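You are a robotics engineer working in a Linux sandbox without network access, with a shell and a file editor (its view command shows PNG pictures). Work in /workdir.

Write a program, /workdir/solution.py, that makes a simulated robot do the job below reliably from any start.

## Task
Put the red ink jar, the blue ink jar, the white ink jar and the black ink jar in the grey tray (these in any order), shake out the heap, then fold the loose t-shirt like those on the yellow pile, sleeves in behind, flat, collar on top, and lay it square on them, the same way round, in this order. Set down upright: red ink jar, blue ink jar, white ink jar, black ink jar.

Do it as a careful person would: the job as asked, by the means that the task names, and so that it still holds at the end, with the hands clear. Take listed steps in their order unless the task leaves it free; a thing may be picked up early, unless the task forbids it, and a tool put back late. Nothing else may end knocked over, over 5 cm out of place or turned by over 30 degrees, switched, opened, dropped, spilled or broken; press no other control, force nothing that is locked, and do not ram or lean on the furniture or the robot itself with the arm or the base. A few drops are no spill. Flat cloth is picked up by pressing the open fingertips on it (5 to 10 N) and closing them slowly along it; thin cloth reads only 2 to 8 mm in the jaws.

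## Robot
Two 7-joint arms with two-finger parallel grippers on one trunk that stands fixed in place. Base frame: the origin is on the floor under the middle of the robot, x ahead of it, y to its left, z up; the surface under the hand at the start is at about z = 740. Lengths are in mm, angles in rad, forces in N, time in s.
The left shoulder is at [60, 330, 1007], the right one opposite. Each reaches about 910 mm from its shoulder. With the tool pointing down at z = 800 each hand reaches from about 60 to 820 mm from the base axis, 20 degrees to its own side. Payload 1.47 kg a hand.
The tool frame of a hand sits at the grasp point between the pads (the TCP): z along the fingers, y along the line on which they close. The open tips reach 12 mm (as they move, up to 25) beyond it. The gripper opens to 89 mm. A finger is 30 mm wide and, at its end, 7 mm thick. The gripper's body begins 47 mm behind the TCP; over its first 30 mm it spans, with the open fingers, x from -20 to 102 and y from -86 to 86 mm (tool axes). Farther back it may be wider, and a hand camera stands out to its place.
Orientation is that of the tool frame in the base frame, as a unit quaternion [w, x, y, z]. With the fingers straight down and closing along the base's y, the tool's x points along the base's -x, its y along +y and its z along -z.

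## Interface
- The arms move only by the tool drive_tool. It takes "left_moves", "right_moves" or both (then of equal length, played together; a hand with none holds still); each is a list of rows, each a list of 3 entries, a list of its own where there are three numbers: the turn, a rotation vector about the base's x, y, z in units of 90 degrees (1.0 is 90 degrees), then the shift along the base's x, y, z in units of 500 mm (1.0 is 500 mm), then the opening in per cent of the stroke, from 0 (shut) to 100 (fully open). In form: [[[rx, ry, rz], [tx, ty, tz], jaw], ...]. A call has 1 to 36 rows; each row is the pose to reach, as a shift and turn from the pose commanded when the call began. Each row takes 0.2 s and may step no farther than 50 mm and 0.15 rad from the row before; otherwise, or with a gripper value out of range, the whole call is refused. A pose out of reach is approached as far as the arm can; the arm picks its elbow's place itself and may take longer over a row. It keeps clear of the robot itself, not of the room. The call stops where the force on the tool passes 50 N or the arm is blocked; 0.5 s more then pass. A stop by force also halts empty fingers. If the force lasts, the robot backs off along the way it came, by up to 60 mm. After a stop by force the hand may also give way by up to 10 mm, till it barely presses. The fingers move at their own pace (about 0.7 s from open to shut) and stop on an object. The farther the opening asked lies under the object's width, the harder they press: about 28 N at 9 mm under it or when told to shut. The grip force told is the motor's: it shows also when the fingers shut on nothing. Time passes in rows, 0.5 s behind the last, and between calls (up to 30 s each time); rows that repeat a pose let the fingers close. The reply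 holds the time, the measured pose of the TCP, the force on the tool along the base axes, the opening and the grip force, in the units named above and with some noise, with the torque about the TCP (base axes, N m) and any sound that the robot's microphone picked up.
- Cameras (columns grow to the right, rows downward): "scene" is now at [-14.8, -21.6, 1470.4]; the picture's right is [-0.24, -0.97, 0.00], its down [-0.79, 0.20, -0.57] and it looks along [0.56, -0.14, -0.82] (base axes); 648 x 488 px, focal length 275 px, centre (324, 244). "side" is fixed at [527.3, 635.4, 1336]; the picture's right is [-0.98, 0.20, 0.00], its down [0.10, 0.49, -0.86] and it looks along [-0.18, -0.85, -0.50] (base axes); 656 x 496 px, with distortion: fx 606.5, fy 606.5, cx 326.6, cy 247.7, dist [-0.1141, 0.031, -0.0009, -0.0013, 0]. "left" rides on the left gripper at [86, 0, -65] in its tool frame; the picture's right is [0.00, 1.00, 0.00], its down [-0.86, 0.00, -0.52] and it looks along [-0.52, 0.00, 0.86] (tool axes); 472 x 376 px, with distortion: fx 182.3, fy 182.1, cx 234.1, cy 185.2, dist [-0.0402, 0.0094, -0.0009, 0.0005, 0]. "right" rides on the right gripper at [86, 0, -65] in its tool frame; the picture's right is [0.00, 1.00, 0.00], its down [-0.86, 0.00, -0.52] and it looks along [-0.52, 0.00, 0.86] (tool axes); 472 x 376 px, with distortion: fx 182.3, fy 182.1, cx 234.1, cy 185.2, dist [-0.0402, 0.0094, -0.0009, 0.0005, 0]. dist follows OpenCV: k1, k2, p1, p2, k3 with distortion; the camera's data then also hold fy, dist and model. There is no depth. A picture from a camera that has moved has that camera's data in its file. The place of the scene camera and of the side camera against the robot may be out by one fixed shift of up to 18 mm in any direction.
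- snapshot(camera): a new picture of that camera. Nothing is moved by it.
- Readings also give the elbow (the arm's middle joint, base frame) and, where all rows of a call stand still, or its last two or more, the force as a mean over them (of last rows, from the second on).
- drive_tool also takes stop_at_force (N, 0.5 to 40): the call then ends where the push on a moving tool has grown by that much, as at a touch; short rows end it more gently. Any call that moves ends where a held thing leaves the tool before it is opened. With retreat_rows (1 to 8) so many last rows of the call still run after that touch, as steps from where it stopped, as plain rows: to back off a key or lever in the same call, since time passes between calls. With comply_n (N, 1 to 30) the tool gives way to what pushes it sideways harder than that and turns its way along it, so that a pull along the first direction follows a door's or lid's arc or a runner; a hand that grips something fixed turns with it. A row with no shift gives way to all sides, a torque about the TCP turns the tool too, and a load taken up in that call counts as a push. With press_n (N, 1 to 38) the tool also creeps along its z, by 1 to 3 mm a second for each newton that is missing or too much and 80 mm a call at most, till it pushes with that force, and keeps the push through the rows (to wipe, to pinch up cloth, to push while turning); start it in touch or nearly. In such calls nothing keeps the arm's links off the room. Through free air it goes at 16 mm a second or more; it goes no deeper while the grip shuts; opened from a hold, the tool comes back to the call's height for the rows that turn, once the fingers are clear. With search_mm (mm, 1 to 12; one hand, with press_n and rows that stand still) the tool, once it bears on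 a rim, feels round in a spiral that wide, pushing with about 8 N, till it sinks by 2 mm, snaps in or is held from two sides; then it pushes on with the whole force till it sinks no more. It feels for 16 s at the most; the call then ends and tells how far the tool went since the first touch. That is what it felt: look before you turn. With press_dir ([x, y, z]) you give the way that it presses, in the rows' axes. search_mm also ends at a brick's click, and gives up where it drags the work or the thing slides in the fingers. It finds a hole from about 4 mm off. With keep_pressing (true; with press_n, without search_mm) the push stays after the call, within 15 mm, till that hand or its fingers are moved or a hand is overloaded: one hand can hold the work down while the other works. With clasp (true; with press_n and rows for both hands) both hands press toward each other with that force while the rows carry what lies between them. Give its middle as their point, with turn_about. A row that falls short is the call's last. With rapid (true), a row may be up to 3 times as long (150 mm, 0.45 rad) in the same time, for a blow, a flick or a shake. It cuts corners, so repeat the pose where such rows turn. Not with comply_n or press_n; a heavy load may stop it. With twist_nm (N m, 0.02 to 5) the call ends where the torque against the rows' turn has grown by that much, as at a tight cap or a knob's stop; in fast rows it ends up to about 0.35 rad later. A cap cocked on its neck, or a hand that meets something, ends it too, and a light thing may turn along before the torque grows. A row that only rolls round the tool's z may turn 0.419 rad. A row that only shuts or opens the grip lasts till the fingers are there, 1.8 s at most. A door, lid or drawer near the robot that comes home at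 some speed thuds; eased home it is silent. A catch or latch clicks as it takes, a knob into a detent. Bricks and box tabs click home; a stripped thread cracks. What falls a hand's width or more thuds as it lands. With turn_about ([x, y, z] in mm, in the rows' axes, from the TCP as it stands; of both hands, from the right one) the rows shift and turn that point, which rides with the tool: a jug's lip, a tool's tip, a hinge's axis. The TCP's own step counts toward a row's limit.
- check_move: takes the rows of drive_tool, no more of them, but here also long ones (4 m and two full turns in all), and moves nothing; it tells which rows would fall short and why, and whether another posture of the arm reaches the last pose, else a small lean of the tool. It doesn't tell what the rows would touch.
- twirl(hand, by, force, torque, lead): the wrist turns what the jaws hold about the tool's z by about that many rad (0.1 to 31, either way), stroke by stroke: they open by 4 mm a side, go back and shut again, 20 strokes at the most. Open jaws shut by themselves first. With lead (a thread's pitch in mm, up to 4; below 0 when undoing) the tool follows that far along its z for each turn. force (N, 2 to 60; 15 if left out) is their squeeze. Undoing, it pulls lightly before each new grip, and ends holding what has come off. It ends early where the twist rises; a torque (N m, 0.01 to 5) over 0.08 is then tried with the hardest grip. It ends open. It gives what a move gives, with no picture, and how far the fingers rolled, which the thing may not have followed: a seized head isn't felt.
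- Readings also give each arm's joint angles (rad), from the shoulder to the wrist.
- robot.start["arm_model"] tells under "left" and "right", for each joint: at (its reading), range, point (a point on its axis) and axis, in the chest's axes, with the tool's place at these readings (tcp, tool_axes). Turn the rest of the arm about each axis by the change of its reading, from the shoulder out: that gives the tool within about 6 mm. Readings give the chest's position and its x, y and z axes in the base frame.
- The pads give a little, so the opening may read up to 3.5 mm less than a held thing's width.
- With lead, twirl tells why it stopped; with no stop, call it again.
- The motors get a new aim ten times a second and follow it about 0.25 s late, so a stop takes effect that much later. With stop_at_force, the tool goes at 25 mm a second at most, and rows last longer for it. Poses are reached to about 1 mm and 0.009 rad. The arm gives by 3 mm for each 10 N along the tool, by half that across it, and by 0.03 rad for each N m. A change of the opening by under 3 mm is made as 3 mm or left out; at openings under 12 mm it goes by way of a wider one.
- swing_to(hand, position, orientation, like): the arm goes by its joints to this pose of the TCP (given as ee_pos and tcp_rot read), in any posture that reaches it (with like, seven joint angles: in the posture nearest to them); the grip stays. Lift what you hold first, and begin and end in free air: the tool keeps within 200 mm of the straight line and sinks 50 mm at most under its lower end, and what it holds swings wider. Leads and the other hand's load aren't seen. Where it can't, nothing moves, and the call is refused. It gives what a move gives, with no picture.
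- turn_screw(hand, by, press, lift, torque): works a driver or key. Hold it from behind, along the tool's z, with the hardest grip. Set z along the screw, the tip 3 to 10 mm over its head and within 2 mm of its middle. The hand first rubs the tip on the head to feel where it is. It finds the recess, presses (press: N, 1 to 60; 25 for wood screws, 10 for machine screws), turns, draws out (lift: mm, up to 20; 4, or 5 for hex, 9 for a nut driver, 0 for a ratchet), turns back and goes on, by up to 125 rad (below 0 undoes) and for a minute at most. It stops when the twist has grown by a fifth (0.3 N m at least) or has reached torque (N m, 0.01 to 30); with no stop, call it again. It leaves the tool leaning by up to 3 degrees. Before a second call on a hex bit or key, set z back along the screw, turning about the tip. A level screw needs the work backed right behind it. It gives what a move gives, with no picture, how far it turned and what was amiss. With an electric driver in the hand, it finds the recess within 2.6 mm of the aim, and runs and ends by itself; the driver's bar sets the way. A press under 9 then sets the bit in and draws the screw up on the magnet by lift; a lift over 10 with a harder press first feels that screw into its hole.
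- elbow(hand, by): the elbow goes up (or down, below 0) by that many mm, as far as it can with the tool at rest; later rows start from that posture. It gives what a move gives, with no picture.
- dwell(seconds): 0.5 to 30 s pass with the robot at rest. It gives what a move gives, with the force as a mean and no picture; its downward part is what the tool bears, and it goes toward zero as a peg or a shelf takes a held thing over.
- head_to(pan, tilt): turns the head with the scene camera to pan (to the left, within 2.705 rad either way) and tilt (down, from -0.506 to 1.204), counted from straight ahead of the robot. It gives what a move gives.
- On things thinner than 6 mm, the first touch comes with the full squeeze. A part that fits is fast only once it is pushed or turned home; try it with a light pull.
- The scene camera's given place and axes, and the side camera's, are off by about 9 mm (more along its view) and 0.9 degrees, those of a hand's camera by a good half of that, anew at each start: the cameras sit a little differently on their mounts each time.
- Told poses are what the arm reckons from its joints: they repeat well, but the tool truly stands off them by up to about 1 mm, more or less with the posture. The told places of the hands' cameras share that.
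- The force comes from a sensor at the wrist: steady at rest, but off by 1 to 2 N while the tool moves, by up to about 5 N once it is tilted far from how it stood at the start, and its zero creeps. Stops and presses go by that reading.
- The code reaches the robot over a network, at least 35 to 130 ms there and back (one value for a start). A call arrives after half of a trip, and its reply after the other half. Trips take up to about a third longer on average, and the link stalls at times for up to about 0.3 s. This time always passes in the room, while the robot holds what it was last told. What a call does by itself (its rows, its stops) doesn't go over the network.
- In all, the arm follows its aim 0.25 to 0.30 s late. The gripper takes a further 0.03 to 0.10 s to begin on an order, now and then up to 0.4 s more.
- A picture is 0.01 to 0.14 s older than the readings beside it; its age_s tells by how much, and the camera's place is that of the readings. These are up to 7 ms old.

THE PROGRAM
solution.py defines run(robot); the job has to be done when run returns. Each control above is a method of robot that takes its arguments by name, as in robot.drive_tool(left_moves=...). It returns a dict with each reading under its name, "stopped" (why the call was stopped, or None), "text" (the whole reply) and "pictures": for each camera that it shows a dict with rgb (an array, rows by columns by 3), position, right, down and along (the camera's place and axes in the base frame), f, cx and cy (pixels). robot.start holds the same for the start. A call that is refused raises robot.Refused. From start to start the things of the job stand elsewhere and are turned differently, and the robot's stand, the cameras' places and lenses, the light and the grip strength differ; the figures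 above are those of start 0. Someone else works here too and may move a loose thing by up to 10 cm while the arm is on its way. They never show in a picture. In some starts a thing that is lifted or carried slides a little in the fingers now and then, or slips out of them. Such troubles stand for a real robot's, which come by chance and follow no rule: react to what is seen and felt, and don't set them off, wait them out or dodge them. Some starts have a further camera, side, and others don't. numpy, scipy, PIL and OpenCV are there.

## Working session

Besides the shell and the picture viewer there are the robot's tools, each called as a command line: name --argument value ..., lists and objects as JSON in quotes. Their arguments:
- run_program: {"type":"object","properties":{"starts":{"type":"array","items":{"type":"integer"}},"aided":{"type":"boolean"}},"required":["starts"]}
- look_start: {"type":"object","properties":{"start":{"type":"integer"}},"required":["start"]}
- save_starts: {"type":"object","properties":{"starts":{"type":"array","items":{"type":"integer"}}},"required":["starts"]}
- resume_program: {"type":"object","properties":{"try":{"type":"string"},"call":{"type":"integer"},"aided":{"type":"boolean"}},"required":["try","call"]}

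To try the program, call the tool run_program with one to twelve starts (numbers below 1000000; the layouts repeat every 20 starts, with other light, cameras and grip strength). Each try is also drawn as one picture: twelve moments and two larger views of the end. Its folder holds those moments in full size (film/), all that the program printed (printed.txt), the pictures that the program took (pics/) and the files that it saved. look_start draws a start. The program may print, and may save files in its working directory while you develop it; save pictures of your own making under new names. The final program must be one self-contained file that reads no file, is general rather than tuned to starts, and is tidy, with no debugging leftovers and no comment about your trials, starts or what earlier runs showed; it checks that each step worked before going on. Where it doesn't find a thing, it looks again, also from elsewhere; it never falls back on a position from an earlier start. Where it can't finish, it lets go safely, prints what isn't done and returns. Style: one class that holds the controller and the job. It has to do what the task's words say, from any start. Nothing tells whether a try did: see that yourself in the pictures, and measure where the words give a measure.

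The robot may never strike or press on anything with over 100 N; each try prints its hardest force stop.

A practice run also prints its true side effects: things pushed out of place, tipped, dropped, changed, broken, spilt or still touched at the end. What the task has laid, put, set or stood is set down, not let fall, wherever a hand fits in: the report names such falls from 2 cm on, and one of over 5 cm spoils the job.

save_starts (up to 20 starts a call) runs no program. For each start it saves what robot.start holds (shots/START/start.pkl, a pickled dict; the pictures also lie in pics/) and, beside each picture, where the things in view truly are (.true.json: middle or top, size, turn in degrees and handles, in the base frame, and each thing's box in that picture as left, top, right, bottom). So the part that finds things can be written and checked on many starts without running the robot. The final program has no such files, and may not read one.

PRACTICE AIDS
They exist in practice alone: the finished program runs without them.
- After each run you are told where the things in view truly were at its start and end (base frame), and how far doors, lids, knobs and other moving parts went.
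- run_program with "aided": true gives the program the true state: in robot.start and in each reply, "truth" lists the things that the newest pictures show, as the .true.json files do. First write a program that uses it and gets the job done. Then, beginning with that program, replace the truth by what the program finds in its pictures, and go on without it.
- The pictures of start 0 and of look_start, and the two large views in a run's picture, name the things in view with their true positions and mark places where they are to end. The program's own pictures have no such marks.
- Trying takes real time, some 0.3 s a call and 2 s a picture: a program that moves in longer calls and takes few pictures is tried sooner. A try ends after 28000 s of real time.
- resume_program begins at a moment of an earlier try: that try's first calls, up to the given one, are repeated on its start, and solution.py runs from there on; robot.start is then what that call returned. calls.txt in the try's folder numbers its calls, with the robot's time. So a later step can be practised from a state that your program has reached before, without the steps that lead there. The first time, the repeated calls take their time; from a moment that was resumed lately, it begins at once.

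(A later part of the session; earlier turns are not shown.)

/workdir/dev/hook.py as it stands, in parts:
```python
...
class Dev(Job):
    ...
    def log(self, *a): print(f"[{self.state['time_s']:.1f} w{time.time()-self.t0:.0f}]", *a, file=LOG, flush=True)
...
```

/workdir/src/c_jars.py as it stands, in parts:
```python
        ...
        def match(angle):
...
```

run_program --starts '[40,41,42,44,45,46,48,49,52,53,55,59]' --aided true

```text
start 40: the program ran to its end; ended at 728 s after 427 calls; force stops 0; side effects: none; picture: runs/015_start40/film.png
truly, at the start (base frame, mm): red ink jar middle [425.0, -236.0, 774.0], turned -179.0 degrees; jar tray top [556.0, -274.0, 753.0], turned -89.0 degrees; blue ink jar middle [426.0, -316.0, 774.0], turned -139.0 degrees; white ink jar middle [353.0, -237.0, 774.0], turned -99.0 degrees; black ink jar middle [354.0, -317.0, 774.0], turned -59.0 degrees; yellow t-shirt middle [539.0, 93.0, 772.0], its own corners (two of the hem, then the upper outer ends) [[460.0, 89.0, 741.0], [532.0, 97.0, 741.0], [588.0, -5.0, 741.0], [484.0, 170.0, 741.0]], the middle of its top edge [623.0, 71.0, 745.0], 21% lying open; jar board middle [476.0, -275.0, 744.0], turned -89.0 degrees; grey tray middle [556.0, -274.0, 761.0], turned -89.0 degrees
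truly, at the end (base frame, mm): red ink jar middle [591.0, -242.0, 778.0], turned -179.0 degrees; jar tray top [556.0, -274.0, 753.0], turned -89.0 degrees; blue ink jar middle [592.0, -313.0, 778.0], turned -139.0 degrees; white ink jar middle [522.0, -242.0, 778.0], turned -99.0 degrees; black ink jar middle [521.0, -313.0, 778.0], turned -59.0 degrees; yellow t-shirt middle [555.0, 68.0, 746.0], its own corners (two of the hem, then the upper outer ends) [[741.0, 204.0, 742.0], [755.0, -98.0, 750.0], [448.0, -93.0, 748.0], [479.0, 228.0, 741.0]], the middle of its top edge [364.0, 106.0, 748.0], 82% lying open; folded yellow t-shirt middle [509.0, 425.0, 771.0], turned -74.0 degrees; jar board middle [476.0, -275.0, 744.0], turned -89.0 degrees; grey tray middle [556.0, -274.0, 761.0], turned -89.0 degrees; folded yellow t-shirt middle [518.0, 437.0, 750.0], turned -77.0 degrees

start 41: the program ran to its end; ended at 749 s after 426 calls; force stops 3, the hardest at 50 N; side effects: none; picture: runs/015_start41/film.png
truly, at the start (base frame, mm): red ink jar middle [438.0, -223.0, 774.0], turned 175.0 degrees; jar tray top [564.0, -274.0, 753.0], turned -95.0 degrees; blue ink jar middle [431.0, -303.0, 774.0], turned -145.0 degrees; white ink jar middle [366.0, -217.0, 774.0], turned -105.0 degrees; black ink jar middle [359.0, -297.0, 774.0], turned -65.0 degrees; yellow t-shirt middle [539.0, 93.0, 772.0], its own corners (two of the hem, then the upper outer ends) [[460.0, 89.0, 741.0], [532.0, 97.0, 741.0], [588.0, -5.0, 741.0], [484.0, 170.0, 741.0]], the middle of its top edge [623.0, 71.0, 745.0], 21% lying open; jar board middle [484.0, -267.0, 744.0], turned -95.0 degrees; grey tray middle [564.0, -274.0, 761.0], turned -95.0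 degrees
truly, at the end (base frame, mm): red ink jar middle [601.0, -240.0, 778.0], turned 175.0 degrees; jar tray top [564.0, -274.0, 753.0], turned -95.0 degrees; blue ink jar middle [596.0, -310.0, 778.0], turned -145.0 degrees; white ink jar middle [532.0, -235.0, 778.0], turned -105.0 degrees; black ink jar middle [527.0, -303.0, 778.0], turned -65.0 degrees; yellow t-shirt middle [428.0, 50.0, 758.0], its own corners (two of the hem, then the upper outer ends) [[380.0, 206.0, 742.0], [409.0, 256.0, 742.0], [497.0, 91.0, 741.0], [429.0, -37.0, 741.0]], the middle of its top edge [429.0, -130.0, 749.0], 31% lying open; folded yellow t-shirt middle [518.0, 420.0, 771.0], turned -59.0 degrees; jar board middle [484.0, -267.0, 744.0], turned -95.0 degrees; grey tray middle [564.0, -274.0, 761.0], turned -95.0 degrees; folded yellow t-shirt middle [523.0, 425.0, 750.0], turned -62.0 degrees

start 42: the program ran to its end; ended at 779 s after 450 calls; force stops 5, the hardest at 53 N; side effects: none; picture: runs/015_start42/film.png
truly, at the start (base frame, mm): red ink jar middle [446.0, -232.0, 774.0], turned -178.0 degrees; jar tray top [577.0, -268.0, 753.0], turned -88.0 degrees; blue ink jar middle [448.0, -311.0, 774.0], turned -138.0 degrees; white ink jar middle [374.0, -234.0, 774.0], turned -98.0 degrees; black ink jar middle [376.0, -314.0, 774.0], turned -58.0 degrees; yellow t-shirt middle [539.0, 93.0, 772.0], its own corners (two of the hem, then the upper outer ends) [[460.0, 89.0, 741.0], [532.0, 97.0, 741.0], [588.0, -5.0, 741.0], [484.0, 170.0, 741.0]], the middle of its top edge [623.0, 71.0, 745.0], 21% lying open; jar board middle [497.0, -270.0, 744.0], turned -88.0 degrees; grey tray middle [577.0, -268.0, 761.0], turned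 -88.0 degrees
truly, at the end (base frame, mm): red ink jar middle [611.0, -230.0, 778.0], turned -178.0 degrees; jar tray top [577.0, -268.0, 753.0], turned -88.0 degrees; blue ink jar middle [614.0, -301.0, 778.0], turned -139.0 degrees; white ink jar middle [543.0, -234.0, 778.0], turned -98.0 degrees; black ink jar middle [543.0, -303.0, 778.0], turned -59.0 degrees; yellow t-shirt middle [512.0, 403.0, 797.0], its own corners (two of the hem, then the upper outer ends) [[589.0, 453.0, 798.0], [565.0, 359.0, 787.0], [533.0, 368.0, 801.0], [551.0, 446.0, 796.0]], the middle of its top edge [626.0, 397.0, 779.0], 27% lying open; folded yellow t-shirt middle [508.0, 401.0, 771.0], turned -93.0 degrees; jar board middle [497.0, -270.0, 744.0], turned -88.0 degrees; folded yellow t-shirt middle [519.0, 401.0, 750.0], turned -96.0 degrees; grey tray middle [577.0, -268.0, 761.0], turned -88.0 degrees

start 44: the program ran to its end; ended at 728 s after 409 calls; force stops 3, the hardest at 50 N; side effects: none; picture: runs/015_start44/film.png
truly, at the start (base frame, mm): red ink jar middle [450.0, -224.0, 774.0], turned -156.0 degrees; jar tray top [585.0, -207.0, 753.0], turned -66.0 degrees; blue ink jar middle [483.0, -297.0, 774.0], turned -116.0 degrees; white ink jar middle [385.0, -254.0, 774.0], turned -76.0 degrees; black ink jar middle [418.0, -327.0, 774.0], turned -36.0 degrees; yellow t-shirt middle [533.0, 75.0, 772.0], its own corners (two of the hem, then the upper outer ends) [[612.0, 80.0, 741.0], [540.0, 71.0, 741.0], [484.0, 173.0, 741.0], [588.0, -2.0, 741.0]], the middle of its top edge [449.0, 97.0, 745.0], 20% lying open; grey tray middle [585.0, -207.0, 761.0], turned -66.0 degrees; jar board middle [512.0, -240.0, 744.0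], turned -66.0 degrees; folded yellow t-shirt middle [494.0, 436.0, 771.0], turned -100.0 degrees
truly, at the end (base frame, mm): red ink jar middle [601.0, -158.0, 778.0], turned -156.0 degrees; jar tray top [585.0, -207.0, 753.0], turned -66.0 degrees; blue ink jar middle [632.0, -220.0, 778.0], turned -116.0 degrees; white ink jar middle [540.0, -189.0, 778.0], turned -76.0 degrees; black ink jar middle [568.0, -251.0, 778.0], turned -36.0 degrees; yellow t-shirt middle [592.0, 82.0, 747.0], its own corners (two of the hem, then the upper outer ends) [[694.0, 232.0, 742.0], [739.0, -53.0, 741.0], [513.0, -84.0, 741.0], [478.0, 284.0, 741.0]], the middle of its top edge [415.0, 89.0, 743.0], 74% lying open; folded yellow t-shirt middle [494.0, 436.0, 771.0], turned -100.0 degrees; jar board middle [512.0, -240.0, 744.0], turned -66.0 degrees; folded yellow t-shirt middle [504.0, 433.0, 750.0], turned -103.0 degrees; grey tray middle [585.0, -207.0, 761.0], turned -66.0 degrees

start 45: the program ran to its end; ended at 728 s after 421 calls; force stops 3, the hardest at 50 N; side effects: none; picture: runs/015_start45/film.png
truly, at the start (base frame, mm): red ink jar middle [446.0, -219.0, 774.0], turned 177.0 degrees; jar tray top [573.0, -266.0, 753.0], turned -93.0 degrees; blue ink jar middle [441.0, -299.0, 774.0], turned -143.0 degrees; white ink jar middle [374.0, -215.0, 774.0], turned -103.0 degrees; black ink jar middle [369.0, -294.0, 774.0], turned -63.0 degrees; yellow t-shirt middle [539.0, 93.0, 772.0], its own corners (two of the hem, then the upper outer ends) [[460.0, 89.0, 741.0], [532.0, 97.0, 741.0], [588.0, -5.0, 741.0], [484.0, 170.0, 741.0]], the middle of its top edge [623.0, 71.0, 745.0], 21% lying open; jar board middle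 [493.0, -262.0, 744.0], turned -93.0 degrees; grey tray middle [573.0, -266.0, 761.0], turned -93.0 degrees
truly, at the end (base frame, mm): red ink jar middle [610.0, -234.0, 778.0], turned 177.0 degrees; jar tray top [573.0, -266.0, 753.0], turned -93.0 degrees; blue ink jar middle [608.0, -302.0, 778.0], turned -144.0 degrees; white ink jar middle [542.0, -231.0, 778.0], turned -103.0 degrees; black ink jar middle [534.0, -298.0, 778.0], turned -64.0 degrees; yellow t-shirt middle [511.0, 64.0, 750.0], its own corners (two of the hem, then the upper outer ends) [[514.0, 289.0, 745.0], [532.0, 260.0, 750.0], [600.0, -49.0, 747.0], [610.0, 7.0, 743.0]], the middle of its top edge [402.0, -116.0, 742.0], 58% lying open; folded yellow t-shirt middle [503.0, 422.0, 771.0], turned -95.0 degrees; jar board middle [493.0, -262.0, 744.0], turned -93.0 degrees; grey tray middle [573.0, -266.0, 761.0], turned -93.0 degrees; folded yellow t-shirt middle [513.0, 421.0, 750.0], turned -97.0 degrees

start 46: the program ran to its end; ended at 879 s after 507 calls; force stops 3, the hardest at 50 N; side effects: none; picture: runs/015_start46/film.png
truly, at the start (base frame, mm): red ink jar middle [443.0, -209.0, 774.0], turned 170.0 degrees; jar tray top [564.0, -271.0, 753.0], turned -100.0 degrees; blue ink jar middle [429.0, -288.0, 774.0], turned -150.0 degrees; white ink jar middle [372.0, -196.0, 774.0], turned -110.0 degrees; black ink jar middle [358.0, -275.0, 774.0], turned -70.0 degrees; yellow t-shirt middle [533.0, 75.0, 772.0], its own corners (two of the hem, then the upper outer ends) [[612.0, 79.0, 741.0], [540.0, 71.0, 741.0], [484.0, 173.0, 741.0], [588.0, -2.0, 741.0]], the middle of its top edge [449.0, 97.0, 745.0], 20% lying open; jar board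 middle [485.0, -257.0, 744.0], turned -100.0 degrees; grey tray middle [564.0, -271.0, 761.0], turned -100.0 degrees
truly, at the end (base frame, mm): red ink jar middle [603.0, -241.0, 778.0], turned 170.0 degrees; jar tray top [564.0, -271.0, 753.0], turned -100.0 degrees; blue ink jar middle [592.0, -311.0, 778.0], turned -151.0 degrees; white ink jar middle [535.0, -230.0, 778.0], turned -110.0 degrees; black ink jar middle [522.0, -299.0, 778.0], turned -70.0 degrees; yellow t-shirt middle [539.0, 76.0, 749.0], its own corners (two of the hem, then the upper outer ends) [[739.0, 112.0, 777.0], [747.0, 27.0, 767.0], [457.0, 42.0, 758.0], [433.0, 162.0, 758.0]], the middle of its top edge [350.0, 87.0, 742.0], 44% lying open; folded yellow t-shirt middle [486.0, 422.0, 771.0], turned -98.0 degrees; jar board middle [485.0, -257.0, 744.0], turned -100.0 degrees; grey tray middle [564.0, -271.0, 761.0], turned -100.0 degrees; folded yellow t-shirt middle [496.0, 418.0, 750.0], turned -101.0 degrees

start 48: the program ran to its end; ended at 743 s after 425 calls; force stops 3, the hardest at 66 N; side effects: none; picture: runs/015_start48/film.png
truly, at the start (base frame, mm): red ink jar middle [437.0, -246.0, 774.0], turned -174.0 degrees; jar tray top [570.0, -272.0, 753.0], turned -84.0 degrees; blue ink jar middle [445.0, -326.0, 774.0], turned -134.0 degrees; white ink jar middle [365.0, -254.0, 774.0], turned -94.0 degrees; black ink jar middle [374.0, -333.0, 774.0], turned -54.0 degrees; yellow t-shirt middle [539.0, 93.0, 772.0], its own corners (two of the hem, then the upper outer ends) [[460.0, 89.0, 741.0], [532.0, 97.0, 741.0], [588.0, -5.0, 741.0], [484.0, 170.0, 741.0]], the middle of its top edge [623.0, 71.0, 745.0], 21% lying open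; jar board middle [491.0, -281.0, 744.0], turned -84.0 degrees; grey tray middle [570.0, -272.0, 761.0], turned -84.0 degrees
truly, at the end (base frame, mm): red ink jar middle [601.0, -231.0, 778.0], turned -174.0 degrees; jar tray top [570.0, -272.0, 753.0], turned -84.0 degrees; blue ink jar middle [609.0, -301.0, 778.0], turned -132.0 degrees; white ink jar middle [531.0, -240.0, 778.0], turned -94.0 degrees; black ink jar middle [539.0, -308.0, 778.0], turned -54.0 degrees; yellow t-shirt middle [577.0, 61.0, 746.0], its own corners (two of the hem, then the upper outer ends) [[708.0, 225.0, 742.0], [743.0, -22.0, 748.0], [487.0, -88.0, 741.0], [475.0, 225.0, 741.0]], the middle of its top edge [392.0, 43.0, 742.0], 78% lying open; folded yellow t-shirt middle [508.0, 432.0, 771.0], turned -88.0 degrees; jar board middle [491.0, -281.0, 744.0], turned -84.0 degrees; grey tray middle [570.0, -272.0, 761.0], turned -84.0 degrees; folded yellow t-shirt middle [518.0, 437.0, 750.0], turned -91.0 degrees

start 49: the program ran to its end; ended at 872 s after 506 calls; force stops 2, the hardest at 50 N; side effects: none; picture: runs/015_start49/film.png
truly, at the start (base frame, mm): red ink jar middle [395.0, -291.0, 774.0], turned -174.0 degrees; jar tray top [528.0, -317.0, 753.0], turned -84.0 degrees; blue ink jar middle [403.0, -371.0, 774.0], turned -134.0 degrees; white ink jar middle [323.0, -298.0, 774.0], turned -94.0 degrees; black ink jar middle [332.0, -378.0, 774.0], turned -54.0 degrees; yellow t-shirt middle [483.0, 25.0, 772.0], its own corners (two of the hem, then the upper outer ends) [[562.0, 29.0, 741.0], [490.0, 21.0, 741.0], [434.0, 123.0, 741.0], [538.0, -52.0, 741.0]], the middle of its top edge [399.0, 47.0, 745.0], 20% lying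 open; jar board middle [449.0, -326.0, 744.0], turned -84.0 degrees; grey tray middle [528.0, -317.0, 761.0], turned -84.0 degrees
truly, at the end (base frame, mm): red ink jar middle [598.0, -262.0, 778.0], turned -161.0 degrees; jar tray top [581.0, -307.0, 753.0], turned -71.0 degrees; blue ink jar middle [622.0, -330.0, 778.0], turned -126.0 degrees; white ink jar middle [537.0, -286.0, 778.0], turned -94.0 degrees; black ink jar middle [558.0, -351.0, 778.0], turned -57.0 degrees; yellow t-shirt middle [446.0, 375.0, 797.0], its own corners (two of the hem, then the upper outer ends) [[527.0, 393.0, 793.0], [512.0, 349.0, 789.0], [483.0, 306.0, 803.0], [470.0, 424.0, 792.0]], the middle of its top edge [552.0, 383.0, 783.0], 26% lying open; folded yellow t-shirt middle [442.0, 375.0, 771.0], turned -87.0 degrees; folded yellow t-shirt middle [454.0, 381.0, 750.0], turned -89.0 degrees; jar board middle [449.0, -326.0, 744.0], turned -84.0 degrees; grey tray middle [581.0, -307.0, 761.0], turned -71.0 degrees; striped hand towel middle [773.0, 462.0, 757.0], its own corners [[722.0, 362.0, 743.0], [703.0, 504.0, 741.0], [814.0, 498.0, 791.0], [842.0, 422.0, 741.0]], 36% lying open

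start 52: the program ran to its end; ended at 730 s after 427 calls; force stops 3, the hardest at 50 N; side effects: none; picture: runs/015_start52/film.png
truly, at the start (base frame, mm): red ink jar middle [443.0, -224.0, 774.0], turned -174.0 degrees; jar tray top [577.0, -251.0, 753.0], turned -84.0 degrees; blue ink jar middle [452.0, -304.0, 774.0], turned -134.0 degrees; white ink jar middle [372.0, -232.0, 774.0], turned -94.0 degrees; black ink jar middle [380.0, -311.0, 774.0], turned -54.0 degrees; yellow t-shirt middle [539.0, 93.0, 772.0], its own corners (two of the hem, then the upper outer ends) [[460.0, 89.0, 741.0], [532.0, 97.0, 741.0], [588.0, -5.0, 741.0], [484.0, 170.0, 741.0]], the middle of its top edge [623.0, 71.0, 745.0], 21% lying open; jar board middle [497.0, -259.0, 744.0], turned -84.0 degrees; grey tray middle [577.0, -251.0, 761.0], turned -84.0 degrees
truly, at the end (base frame, mm): red ink jar middle [607.0, -213.0, 778.0], turned -174.0 degrees; jar tray top [577.0, -251.0, 753.0], turned -84.0 degrees; blue ink jar middle [616.0, -281.0, 778.0], turned -135.0 degrees; white ink jar middle [538.0, -220.0, 778.0], turned -94.0 degrees; black ink jar middle [545.0, -289.0, 778.0], turned -54.0 degrees; yellow t-shirt middle [527.0, 81.0, 748.0], its own corners (two of the hem, then the upper outer ends) [[743.0, 203.0, 753.0], [736.0, -31.0, 742.0], [453.0, -87.0, 741.0], [428.0, 237.0, 742.0]], the middle of its top edge [348.0, 64.0, 745.0], 79% lying open; jar board middle [497.0, -259.0, 744.0], turned -84.0 degrees; folded yellow t-shirt middle [513.0, 467.0, 771.0], turned -88.0 degrees; grey tray middle [577.0, -251.0, 761.0], turned -84.0 degrees; folded yellow t-shirt middle [520.0, 453.0, 750.0], turned -93.0 degrees

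start 53: the program ran to its end; ended at 761 s after 438 calls; force stops 3, the hardest at 50 N; side effects: none; picture: runs/015_start53/film.png
truly, at the start (base frame, mm): red ink jar middle [435.0, -222.0, 774.0], turned 178.0 degrees; jar tray top [563.0, -268.0, 753.0], turned -92.0 degrees; blue ink jar middle [432.0, -302.0, 774.0], turned -142.0 degrees; white ink jar middle [363.0, -219.0, 774.0], turned -102.0 degrees; black ink jar middle [360.0, -299.0, 774.0], turned -62.0 degrees; yellow t-shirt middle [533.0, 75.0, 772.0], its own corners (two of the hem, then the upper outer ends) [[612.0, 80.0, 741.0], [540.0, 71.0, 741.0], [484.0, 173.0, 741.0], [588.0, -2.0, 741.0]], the middle of its top edge [449.0, 97.0, 745.0], 20% lying open; jar board middle [483.0, -264.0, 744.0], turned -92.0 degrees; grey tray middle [563.0, -268.0, 761.0], turned -92.0 degrees; folded yellow t-shirt middle [499.0, 409.0, 771.0], turned -98.0 degrees
truly, at the end (base frame, mm): red ink jar middle [600.0, -232.0, 778.0], turned 178.0 degrees; jar tray top [563.0, -268.0, 753.0], turned -92.0 degrees; blue ink jar middle [595.0, -301.0, 778.0], turned -142.0 degrees; white ink jar middle [529.0, -232.0, 778.0], turned -102.0 degrees; black ink jar middle [529.0, -299.0, 778.0], turned -63.0 degrees; yellow t-shirt middle [494.0, -21.0, 753.0], its own corners (two of the hem, then the upper outer ends) [[352.0, 8.0, 753.0], [316.0, -70.0, 742.0], [415.0, 86.0, 741.0], [681.0, -47.0, 752.0]], the middle of its top edge [637.0, 5.0, 742.0], 40% lying open; folded yellow t-shirt middle [499.0, 409.0, 771.0], turned -98.0 degrees; jar board middle [483.0, -264.0, 744.0], turned -92.0 degrees; folded yellow t-shirt middle [509.0, 405.0, 750.0], turned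 -100.0 degrees; grey tray middle [563.0, -268.0, 761.0], turned -92.0 degrees

start 55: the program ran to its end; ended at 709 s after 419 calls; force stops 3, the hardest at 50 N; side effects: none; picture: runs/015_start55/film.png
truly, at the start (base frame, mm): red ink jar middle [438.0, -229.0, 774.0], turned -175.0 degrees; jar tray top [571.0, -257.0, 753.0], turned -85.0 degrees; blue ink jar middle [445.0, -309.0, 774.0], turned -135.0 degrees; white ink jar middle [366.0, -236.0, 774.0], turned -95.0 degrees; black ink jar middle [374.0, -316.0, 774.0], turned -55.0 degrees; yellow t-shirt middle [539.0, 93.0, 772.0], its own corners (two of the hem, then the upper outer ends) [[460.0, 89.0, 741.0], [532.0, 97.0, 741.0], [588.0, -5.0, 741.0], [484.0, 170.0, 741.0]], the middle of its top edge [623.0, 71.0, 745.0], 21% lying open; jar board middle [491.0, -264.0, 744.0], turned -85.0 degrees; grey tray middle [571.0, -257.0, 761.0], turned -85.0 degrees
truly, at the end (base frame, mm): red ink jar middle [602.0, -218.0, 778.0], turned -177.0 degrees; jar tray top [571.0, -257.0, 753.0], turned -85.0 degrees; blue ink jar middle [608.0, -286.0, 778.0], turned -135.0 degrees; white ink jar middle [531.0, -226.0, 778.0], turned -95.0 degrees; black ink jar middle [539.0, -292.0, 778.0], turned -56.0 degrees; yellow t-shirt middle [535.0, 56.0, 746.0], its own corners (two of the hem, then the upper outer ends) [[652.0, 190.0, 742.0], [674.0, -95.0, 742.0], [435.0, -98.0, 741.0], [433.0, 225.0, 741.0]], the middle of its top edge [352.0, 54.0, 742.0], 80% lying open; folded yellow t-shirt middle [507.0, 400.0, 771.0], turned -89.0 degrees; jar board middle [491.0, -264.0, 744.0], turned -85.0 degrees; folded yellow t-shirt middle [517.0, 404.0, 750.0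], turned -92.0 degrees; grey tray middle [571.0, -257.0, 761.0], turned -85.0 degrees

start 59: the program ran to its end; ended at 877 s after 491 calls; force stops 0; side effects: none; picture: runs/015_start59/film.png
truly, at the start (base frame, mm): red ink jar middle [449.0, -207.0, 774.0], turned -174.0 degrees; jar tray top [582.0, -233.0, 753.0], turned -84.0 degrees; blue ink jar middle [457.0, -287.0, 774.0], turned -134.0 degrees; white ink jar middle [377.0, -215.0, 774.0], turned -94.0 degrees; black ink jar middle [386.0, -294.0, 774.0], turned -54.0 degrees; yellow t-shirt middle [533.0, 75.0, 772.0], its own corners (two of the hem, then the upper outer ends) [[612.0, 79.0, 741.0], [540.0, 71.0, 741.0], [484.0, 173.0, 741.0], [588.0, -2.0, 741.0]], the middle of its top edge [449.0, 97.0, 745.0], 20% lying open; jar board middle [503.0, -241.0, 744.0], turned -84.0 degrees; grey tray middle [582.0, -233.0, 761.0], turned -84.0 degrees
truly, at the end (base frame, mm): red ink jar middle [616.0, -198.0, 778.0], turned -174.0 degrees; jar tray top [582.0, -233.0, 753.0], turned -84.0 degrees; blue ink jar middle [622.0, -273.0, 778.0], turned -134.0 degrees; white ink jar middle [547.0, -204.0, 778.0], turned -89.0 degrees; black ink jar middle [555.0, -279.0, 778.0], turned -55.0 degrees; yellow t-shirt middle [494.0, 410.0, 800.0], its own corners (two of the hem, then the upper outer ends) [[565.0, 447.0, 787.0], [542.0, 351.0, 788.0], [505.0, 373.0, 809.0], [560.0, 419.0, 796.0]], the middle of its top edge [610.0, 395.0, 784.0], 28% lying open; folded yellow t-shirt middle [492.0, 409.0, 771.0], turned -96.0 degrees; jar board middle [503.0, -241.0, 744.0], turned -84.0 degrees; folded yellow t-shirt middle [502.0, 406.0, 750.0], turned -99.0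 degrees; grey tray middle [582.0, -233.0, 761.0], turned -84.0 degrees
```

```bash
cd /workdir && cat > dev/ev.py <<'E'
"""events of a run, short"""
import sys,re,glob,ast
def ev(r,width=150):
    for l in open(f'/workdir/runs/{r}/log.txt'):
        m=re.match(r'\[(\S+) w(\d+)\] (.*)',l)
        if not m: print('   ',l.strip()[:width]); continue
        t,w,s=m.groups(); k=s.split()[0] if s.split() else ''
        if k in('DONE','AGAIN','PAT','misfit','HARD') or 'SHORT' in s and 'touch' not in s and 'stretch' not in s and 'carry_jar' not in s: print('  ',t,re.sub(r' E\[.*?\] J\[.*?\]','',s.strip())[:width])
        elif k=='side': print('  ',t,s.replace('.0','')[:75])
        elif k=='flat': print('  ',t,'flat',re.findall(r"'half': [\d.]+|'length': [\d.]+|lies_open': [\d.]+",s))
        elif k=='hem': print('  ',t,'hem',s.split()[1]!='None',re.findall(r"lies_open': ([\d.]+)",s)) if len(sys.argv)>3 and 0 else None
if __name__=='__main__':
    for s in sys.argv[2:] or sorted(int(f.split('start')[1]) for f in glob.glob(f'/workdir/runs/{sys.argv[1]}_start*')):
        print(s); ev(f'{sys.argv[1]}_start{s}')
E
python dev/ev.py 015 40 41 42 44 45 46 | cut -c1-170
```

```text
40
    4.2666e+02 -2.3623e+02  4.2826e+02 -3.1645e+02  7.9936e+02] 2.01
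    4.6700e+02  4.2840e+02  4.7117e+02  4.0240e+02  7.7571e+02] 2.17
   244.8 flat ["'half': 160.5", "'length': 430.9", "lies_open': 0.94"]
   269.2 side -1 True [80, 82, 82, 81, 80, 78, 78, 79, 78] {'half': 160.5, 'origin':
   296.2 side 1 True [81, 81, 82, 82, 82, 80, 79, 80, 81] {'half': 81, 'spread': 6, 
   317.4 misfit 3 162 215 1.02 -35 -1 -45 0
   349.6 misfit 7 179 217 1.16 -39 -2 -45 1
   349.6 DONE True
   379.7 PAT
   383.3 misfit 7 180 219 1.13 -39 -1 -45 1
   383.3 AGAIN {'peels': 1, 'neat': 3, 'tol': 45}
   456.1 travel<look_from SHORT | L [478, 22, 898, 272, 0, 0] F[-0.1, 0.3, -0.6] o29.6 g0.1 want [490, 22, 900, 272, 0, 0] | R [615, 27, 897, 272, 0, 0] F[0.2,
   456.1 swing SHORT r [470, -250, 999, 180, 0, 0] 341.2 0.0 [293, -252, 1176] [0.2, 0.8, 0.6, 1.2, -0.5, 1.3, -0.8]
   577.6 pinch<take_edge SHORT | L [406, 127, 782, 239, 0, 0] F[0.2, 0.6, -0.7] o45.6 g0.0 want [406, 127, 780, 239, 0, 0] | R [753, -82, 796, 239, 7, 10] F[1.
   579.8 let_go<pinch SHORT | L [406, 127, 847, 239, 0, 0] F[0.0, 0.4, -0.6] o29.6 g0.1 want [406, 127, 848, 239, 0, 0] | R [747, -85, 847, 239, 6, 10] F[0.2, 
   710.5 flat ["lies_open': 0.79"]
   710.5 DONE False
41
    4.3723e+02 -2.2133e+02  4.3032e+02 -3.0105e+02  7.9864e+02] 2.29
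    4.7701e+02  4.1299e+02  4.8780e+02  3.8901e+02  7.7554e+02] 2.28
   253.5 flat ["'half': 160.5", "'length': 428.4", "lies_open': 0.94"]
   280.1 side -1 True [80, 82, 82, 81, 81, 80, 80, 81, 81] {'half': 160.5, 'origin':
   307.3 side 1 True [83, 83, 83, 82, 82, 81, 81, 81, 84] {'half': 81.8, 'spread': 6
   311.4 pinch<fold_in_half SHORT | L [348, 114, 769, 271, 7, 0] F[-1.5, 0.7, 5.6] o4.0 g9.2 want [359, 116, 765, 270, 7, 0] | R [339, -12, 768, 90, 7, 0] F[0.
   325.6 pinch<fold_in_half SHORT | L [352, 114, 768, 270, 7, 0] F[-1.3, -0.2, 4.7] o5.3 g28.2 want [370, 115, 765, 270, 7, 0] | R [342, -10, 767, 90, 7, 0] F[
   340.1 pinch<fold_in_half SHORT | L [356, 113, 768, 271, 7, 0] F[0.2, 0.4, 4.8] o10.5 g3.3 want [367, 115, 765, 271, 7, 0] | R [353, -13, 767, 91, 7, 0] F[0.
   350.1 DONE False
   357.5 AGAIN {'peels': 0, 'peek': 1, 'neat': 3, 'tol': 45, 'ex': (0, 0), 'arm': 335}
   732.7 flat ["lies_open': 0.25"]
   732.7 DONE False
42
    4.4620e+02 -2.3271e+02  4.4889e+02 -3.1237e+02  7.9837e+02] 1.74
    4.7174e+02  4.1910e+02  4.6769e+02  3.9318e+02  7.7643e+02] 1.88
   268.2 flat ["'half': 161.3", "'length': 427.2", "lies_open': 0.96"]
   293.2 side -1 True [81, 83, 83, 82, 82, 81, 79, 80, 79] {'half': 161.3, 'origin':
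   317.9 swing SHORT l [478, 60, 1189, 180, 11, 0] 3.2 1.7 [100, 300, 1301] [0.5, -0.0, 0.2, 1.5, -0.1, 1.5, 0.6]
   319.8 side 1 True [84, 84, 84, 84, 83, 82, 80, 80, 82] {'half': 82.5, 'spread': 9
   323.7 pinch<fold_in_half SHORT | L [339, 112, 769, 273, 7, 0] F[0.7, -0.1, 3.0] o4.4 g6.2 want [348, 113, 765, 272, 7, 0] | R [337, -14, 768, 92, 7, 0] F[0.
   338.8 pinch<fold_in_half SHORT | L [344, 112, 768, 272, 7, 0] F[0.8, 0.2, 5.5] o7.2 g7.7 want [356, 114, 765, 272, 7, 0] | R [349, -12, 769, 92, 7, 0] F[1.2
   352.5 pinch<fold_in_half SHORT | L [334, 118, 763, 269, 3, 0] F[0.9, -0.7, 1.8] o62.4 g2.1 want [360, 121, 765, 271, 7, 0] | R [335, -5, 767, 91, 4, 0] F[3.
   362.0 DONE False
   369.0 AGAIN {'peels': 0, 'peek': 0, 'neat': 3, 'tol': 45, 'tip': 170, 'ex': (0, 0)}
   473.7 pinch<take_edge SHORT | L [413, 82, 780, 250, -1, 1] F[-0.1, 0.2, -0.1] o45.2 g0.0 want [412, 79, 780, 250, 0, 0] | R [724, -43, 773, 250, 3, 10] F[-0
   647.6 flat ["'half': 161.4", "'length': 403.3", "lies_open': 0.85"]
   670.3 swing SHORT l [478, 60, 1189, 180, 11, 0] 3.7 1.8 [101, 300, 1300] [0.4, -0.0, 0.2, 1.5, -0.1, 1.5, 0.6]
   672.2 side -1 True [80, 82, 85, 86, 85, 84, 83, 83, 79] {'half': 161.4, 'origin':
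   697.0 side 1 True [79, 86, 88, 90, 89, 86, 85, 83, 81] {'half': 85, 'spread': 16.
   700.8 pinch<fold_in_half SHORT | L [374, 97, 769, 272, 7, 0] F[0.2, -0.2, 2.7] o4.4 g6.1 want [383, 99, 765, 272, 7, 0] | R [380, -29, 768, 93, 7, 0] F[-0.4
   735.9 misfit 5 170 212 1.01 -24 8 -45 1
   767.2 misfit 5 180 217 1.12 -30 3 -45 1
   767.2 DONE True
44
    4.5227e+02 -2.2264e+02  4.8528e+02 -2.9592e+02  7.9751e+02] 1.38
    4.5819e+02  4.5750e+02  4.5115e+02  4.3228e+02  7.7555e+02] 2.27
   274.5 flat ["'half': 161.2", "'length': 432.2", "lies_open': 0.93"]
   300.1 side -1 True [84, 85, 84, 81, 79, 76, 75, 76, 76] {'half': 161.2, 'origin':
   327.7 side 1 True [85, 85, 85, 85, 84, 83, 82, 82, 79] {'half': 83.3, 'spread': 1
   331.4 pinch<fold_in_half SHORT | L [348, 139, 769, 270, 7, 0] F[-1.0, -0.8, 4.4] o5.9 g3.3 want [354, 142, 765, 270, 7, 0] | R [336, 15, 769, 90, 7, 0] F[0.
   344.8 pinch<fold_in_half SHORT | L [364, 141, 769, 269, 7, 0] F[1.2, -0.2, 4.3] o8.5 g6.7 want [374, 143, 765, 269, 7, 0] | R [350, 18, 768, 89, 7, 0] F[-0.
   358.3 pinch<fold_in_half SHORT | L [363, 142, 767, 268, 7, 0] F[0.3, -0.3, 6.3] o21.8 g1.3 want [381, 145, 765, 269, 7, 0] | R [358, 18, 766, 89, 7, 0] F[0.
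   368.0 DONE False
   374.8 AGAIN {'peels': 1, 'neat': 3, 'tol': 45}
   523.2 pinch<take_edge SHORT | L [504, 249, 834, 178, 0, 0] F[0.2, -0.3, -0.4] o35.9 g0.0 want [503, 249, 778, 178, 0, 0] | R [659, 156, 865, 178, 26, -1] F[
   533.4 pinch<take_edge SHORT | L [471, 248, 833, 178, 0, 0] F[0.0, -0.3, -0.3] o36.3 g0.0 want [471, 247, 778, 178, 0, 0] | R [690, 165, 862, 179, 27, -1] F[
   664.3 pinch<take_edge SHORT | L [494, 290, 781, 215, 0, 0] F[0.6, 0.3, 0.3] o45.5 g0.1 want [493, 289, 780, 215, 0, 0] | R [741, -57, 795, 215, 6, 4] F[2.4,
   666.6 let_go<pinch SHORT | L [493, 289, 846, 215, 0, 0] F[0.1, 0.1, -0.2] o29.6 g0.0 want [494, 290, 847, 215, 0, 0] | R [735, -61, 846, 215, 6, 4] F[0.5, 0
   670.5 swing SHORT r [470, -250, 999, 180, 0, 0] 3.8 2.3 [54, -326, 1305] [0.1, -0.2, 0.1, 2.2, 0.0, 1.2, 0.2]
   711.2 flat ["lies_open': 0.78"]
   711.2 DONE False
45
    4.4545e+02 -2.1879e+02  4.4085e+02 -2.9878e+02  7.9836e+02] 1.61
    4.6539e+02  4.4123e+02  4.6032e+02  4.1548e+02  7.7599e+02] 2.17
   250.4 flat ["'half': 161.2", "'length': 427.8", "lies_open': 0.94"]
   276.8 side -1 True [81, 83, 83, 83, 82, 80, 77, 78, 78] {'half': 161.2, 'origin':
   305.5 side 1 True [82, 82, 83, 83, 83, 81, 79, 79, 77] {'half': 81.8, 'spread': 1
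   310.1 pinch<fold_in_half SHORT | L [340, 128, 769, 272, 7, 0] F[-0.2, -0.8, 4.4] o4.4 g9.6 want [353, 130, 765, 272, 7, 0] | R [335, 3, 768, 92, 7, 1] F[0.1
   323.7 pinch<fold_in_half SHORT | L [339, 125, 768, 272, 7, 1] F[-0.9, 0.2, 6.8] o4.8 g23.7 want [359, 128, 765, 272, 7, 0] | R [338, 0, 768, 93, 7, 0] F[1.3
   339.7 pinch<fold_in_half SHORT | L [323, 118, 765, 273, 7, 0] F[-1.5, 1.4, 4.7] o58.4 g1.3 want [349, 119, 765, 274, 7, 0] | R [368, -7, 768, 94, 7, 1] F[2.
   341.2 let_go<pinch SHORT | L [323, 117, 830, 273, 7, 0] F[-0.5, 0.2, -0.3] o29.6 g0.0 want [323, 117, 832, 273, 7, 0] | R [367, -7, 832, 94, 7, 1] F[0.4, -0
   349.4 DONE False
   357.2 AGAIN {'peels': 0, 'peek': 1, 'neat': 3, 'tol': 45, 'ex': (0, 0), 'arm': 335}
   369.6 pinch<take_edge SHORT | L [306, 124, 780, 256, 0, 0] F[0.5, -0.3, -0.4] o44.9 g0.0 want [307, 123, 780, 255, 0, 0] | R [712, 17, 794, 255, 4, 14] F[2.
   371.1 let_go<pinch SHORT | L [307, 123, 847, 256, 0, 0] F[-0.1, -0.3, -0.4] o29.6 g0.1 want [306, 124, 847, 256, 0, 0] | R [707, 13, 847, 255, 3, 14] F[0.3,
   714.9 flat ["lies_open': 0.21"]
   714.9 DONE False
46
    4.4089e+02 -2.0924e+02  4.2708e+02 -2.8791e+02  7.9781e+02] 1.18
    4.5071e+02  4.4324e+02  4.4441e+02  4.1775e+02  7.7620e+02] 2.22
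   294.2 flat ["'half': 160.5", "'length': 428.6", "lies_open': 0.96"]
   320.3 side -1 True [84, 86, 86, 86, 84, 83, 83, 86, 86] {'half': 160.5, 'origin':
   344.4 swing SHORT l [478, 83, 1190, 180, 11, 0] 3.8 1.7 [87, 307, 1303] [0.3, -0.1, 0.3, 1.5, -0.1, 1.5, 0.6]
   346.2 side 1 True [83, 86, 86, 84, 84, 82, 82, 85, 83] {'half': 84.8, 'spread': 7
   366.8 misfit 3 170 212 1.03 -37 1 -46 1
   396.0 misfit 6 181 214 1.14 -43 -4 -46 1
   396.0 DONE True
   427.7 PAT
   430.6 misfit 6 181 213 1.08 -43 -4 -46 1
   430.6 AGAIN {'peels': 0, 'peek': 0, 'neat': 3, 'tol': 45, 'tip': 170, 'ex': (0, 0)}
   768.4 flat ["'half': 158.3", "'length': 406.7", "lies_open': 0.87"]
   795.4 side -1 True [79, 79, 79, 77, 77, 76, 76, 74, 74] {'half': 158.3, 'origin':
   823.0 side 1 True [74, 73, 77, 81, 83, 83, 82, 79, 68] {'half': 81.7, 'spread': 2
   826.7 pinch<fold_in_half SHORT | L [385, 157, 768, 265, 7, -1] F[0.7, -0.8, 3.5] o15.1 g1.8 want [395, 157, 765, 265, 7, -1] | R [364, 33, 768, 85, 7, -1] F
   841.6 pinch<fold_in_half SHORT | L [391, 153, 768, 265, 7, -1] F[1.0, -1.1, 4.8] o11.6 g0.1 want [406, 153, 765, 265, 7, -1] | R [377, 29, 769, 86, 7, 0] F[
   855.2 pinch<fold_in_half SHORT | L [395, 150, 768, 265, 7, -1] F[0.5, -1.0, 4.3] o15.7 g1.9 want [411, 150, 765, 265, 7, -1] | R [379, 27, 768, 85, 7, 0] F[
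   864.9 DONE False
```

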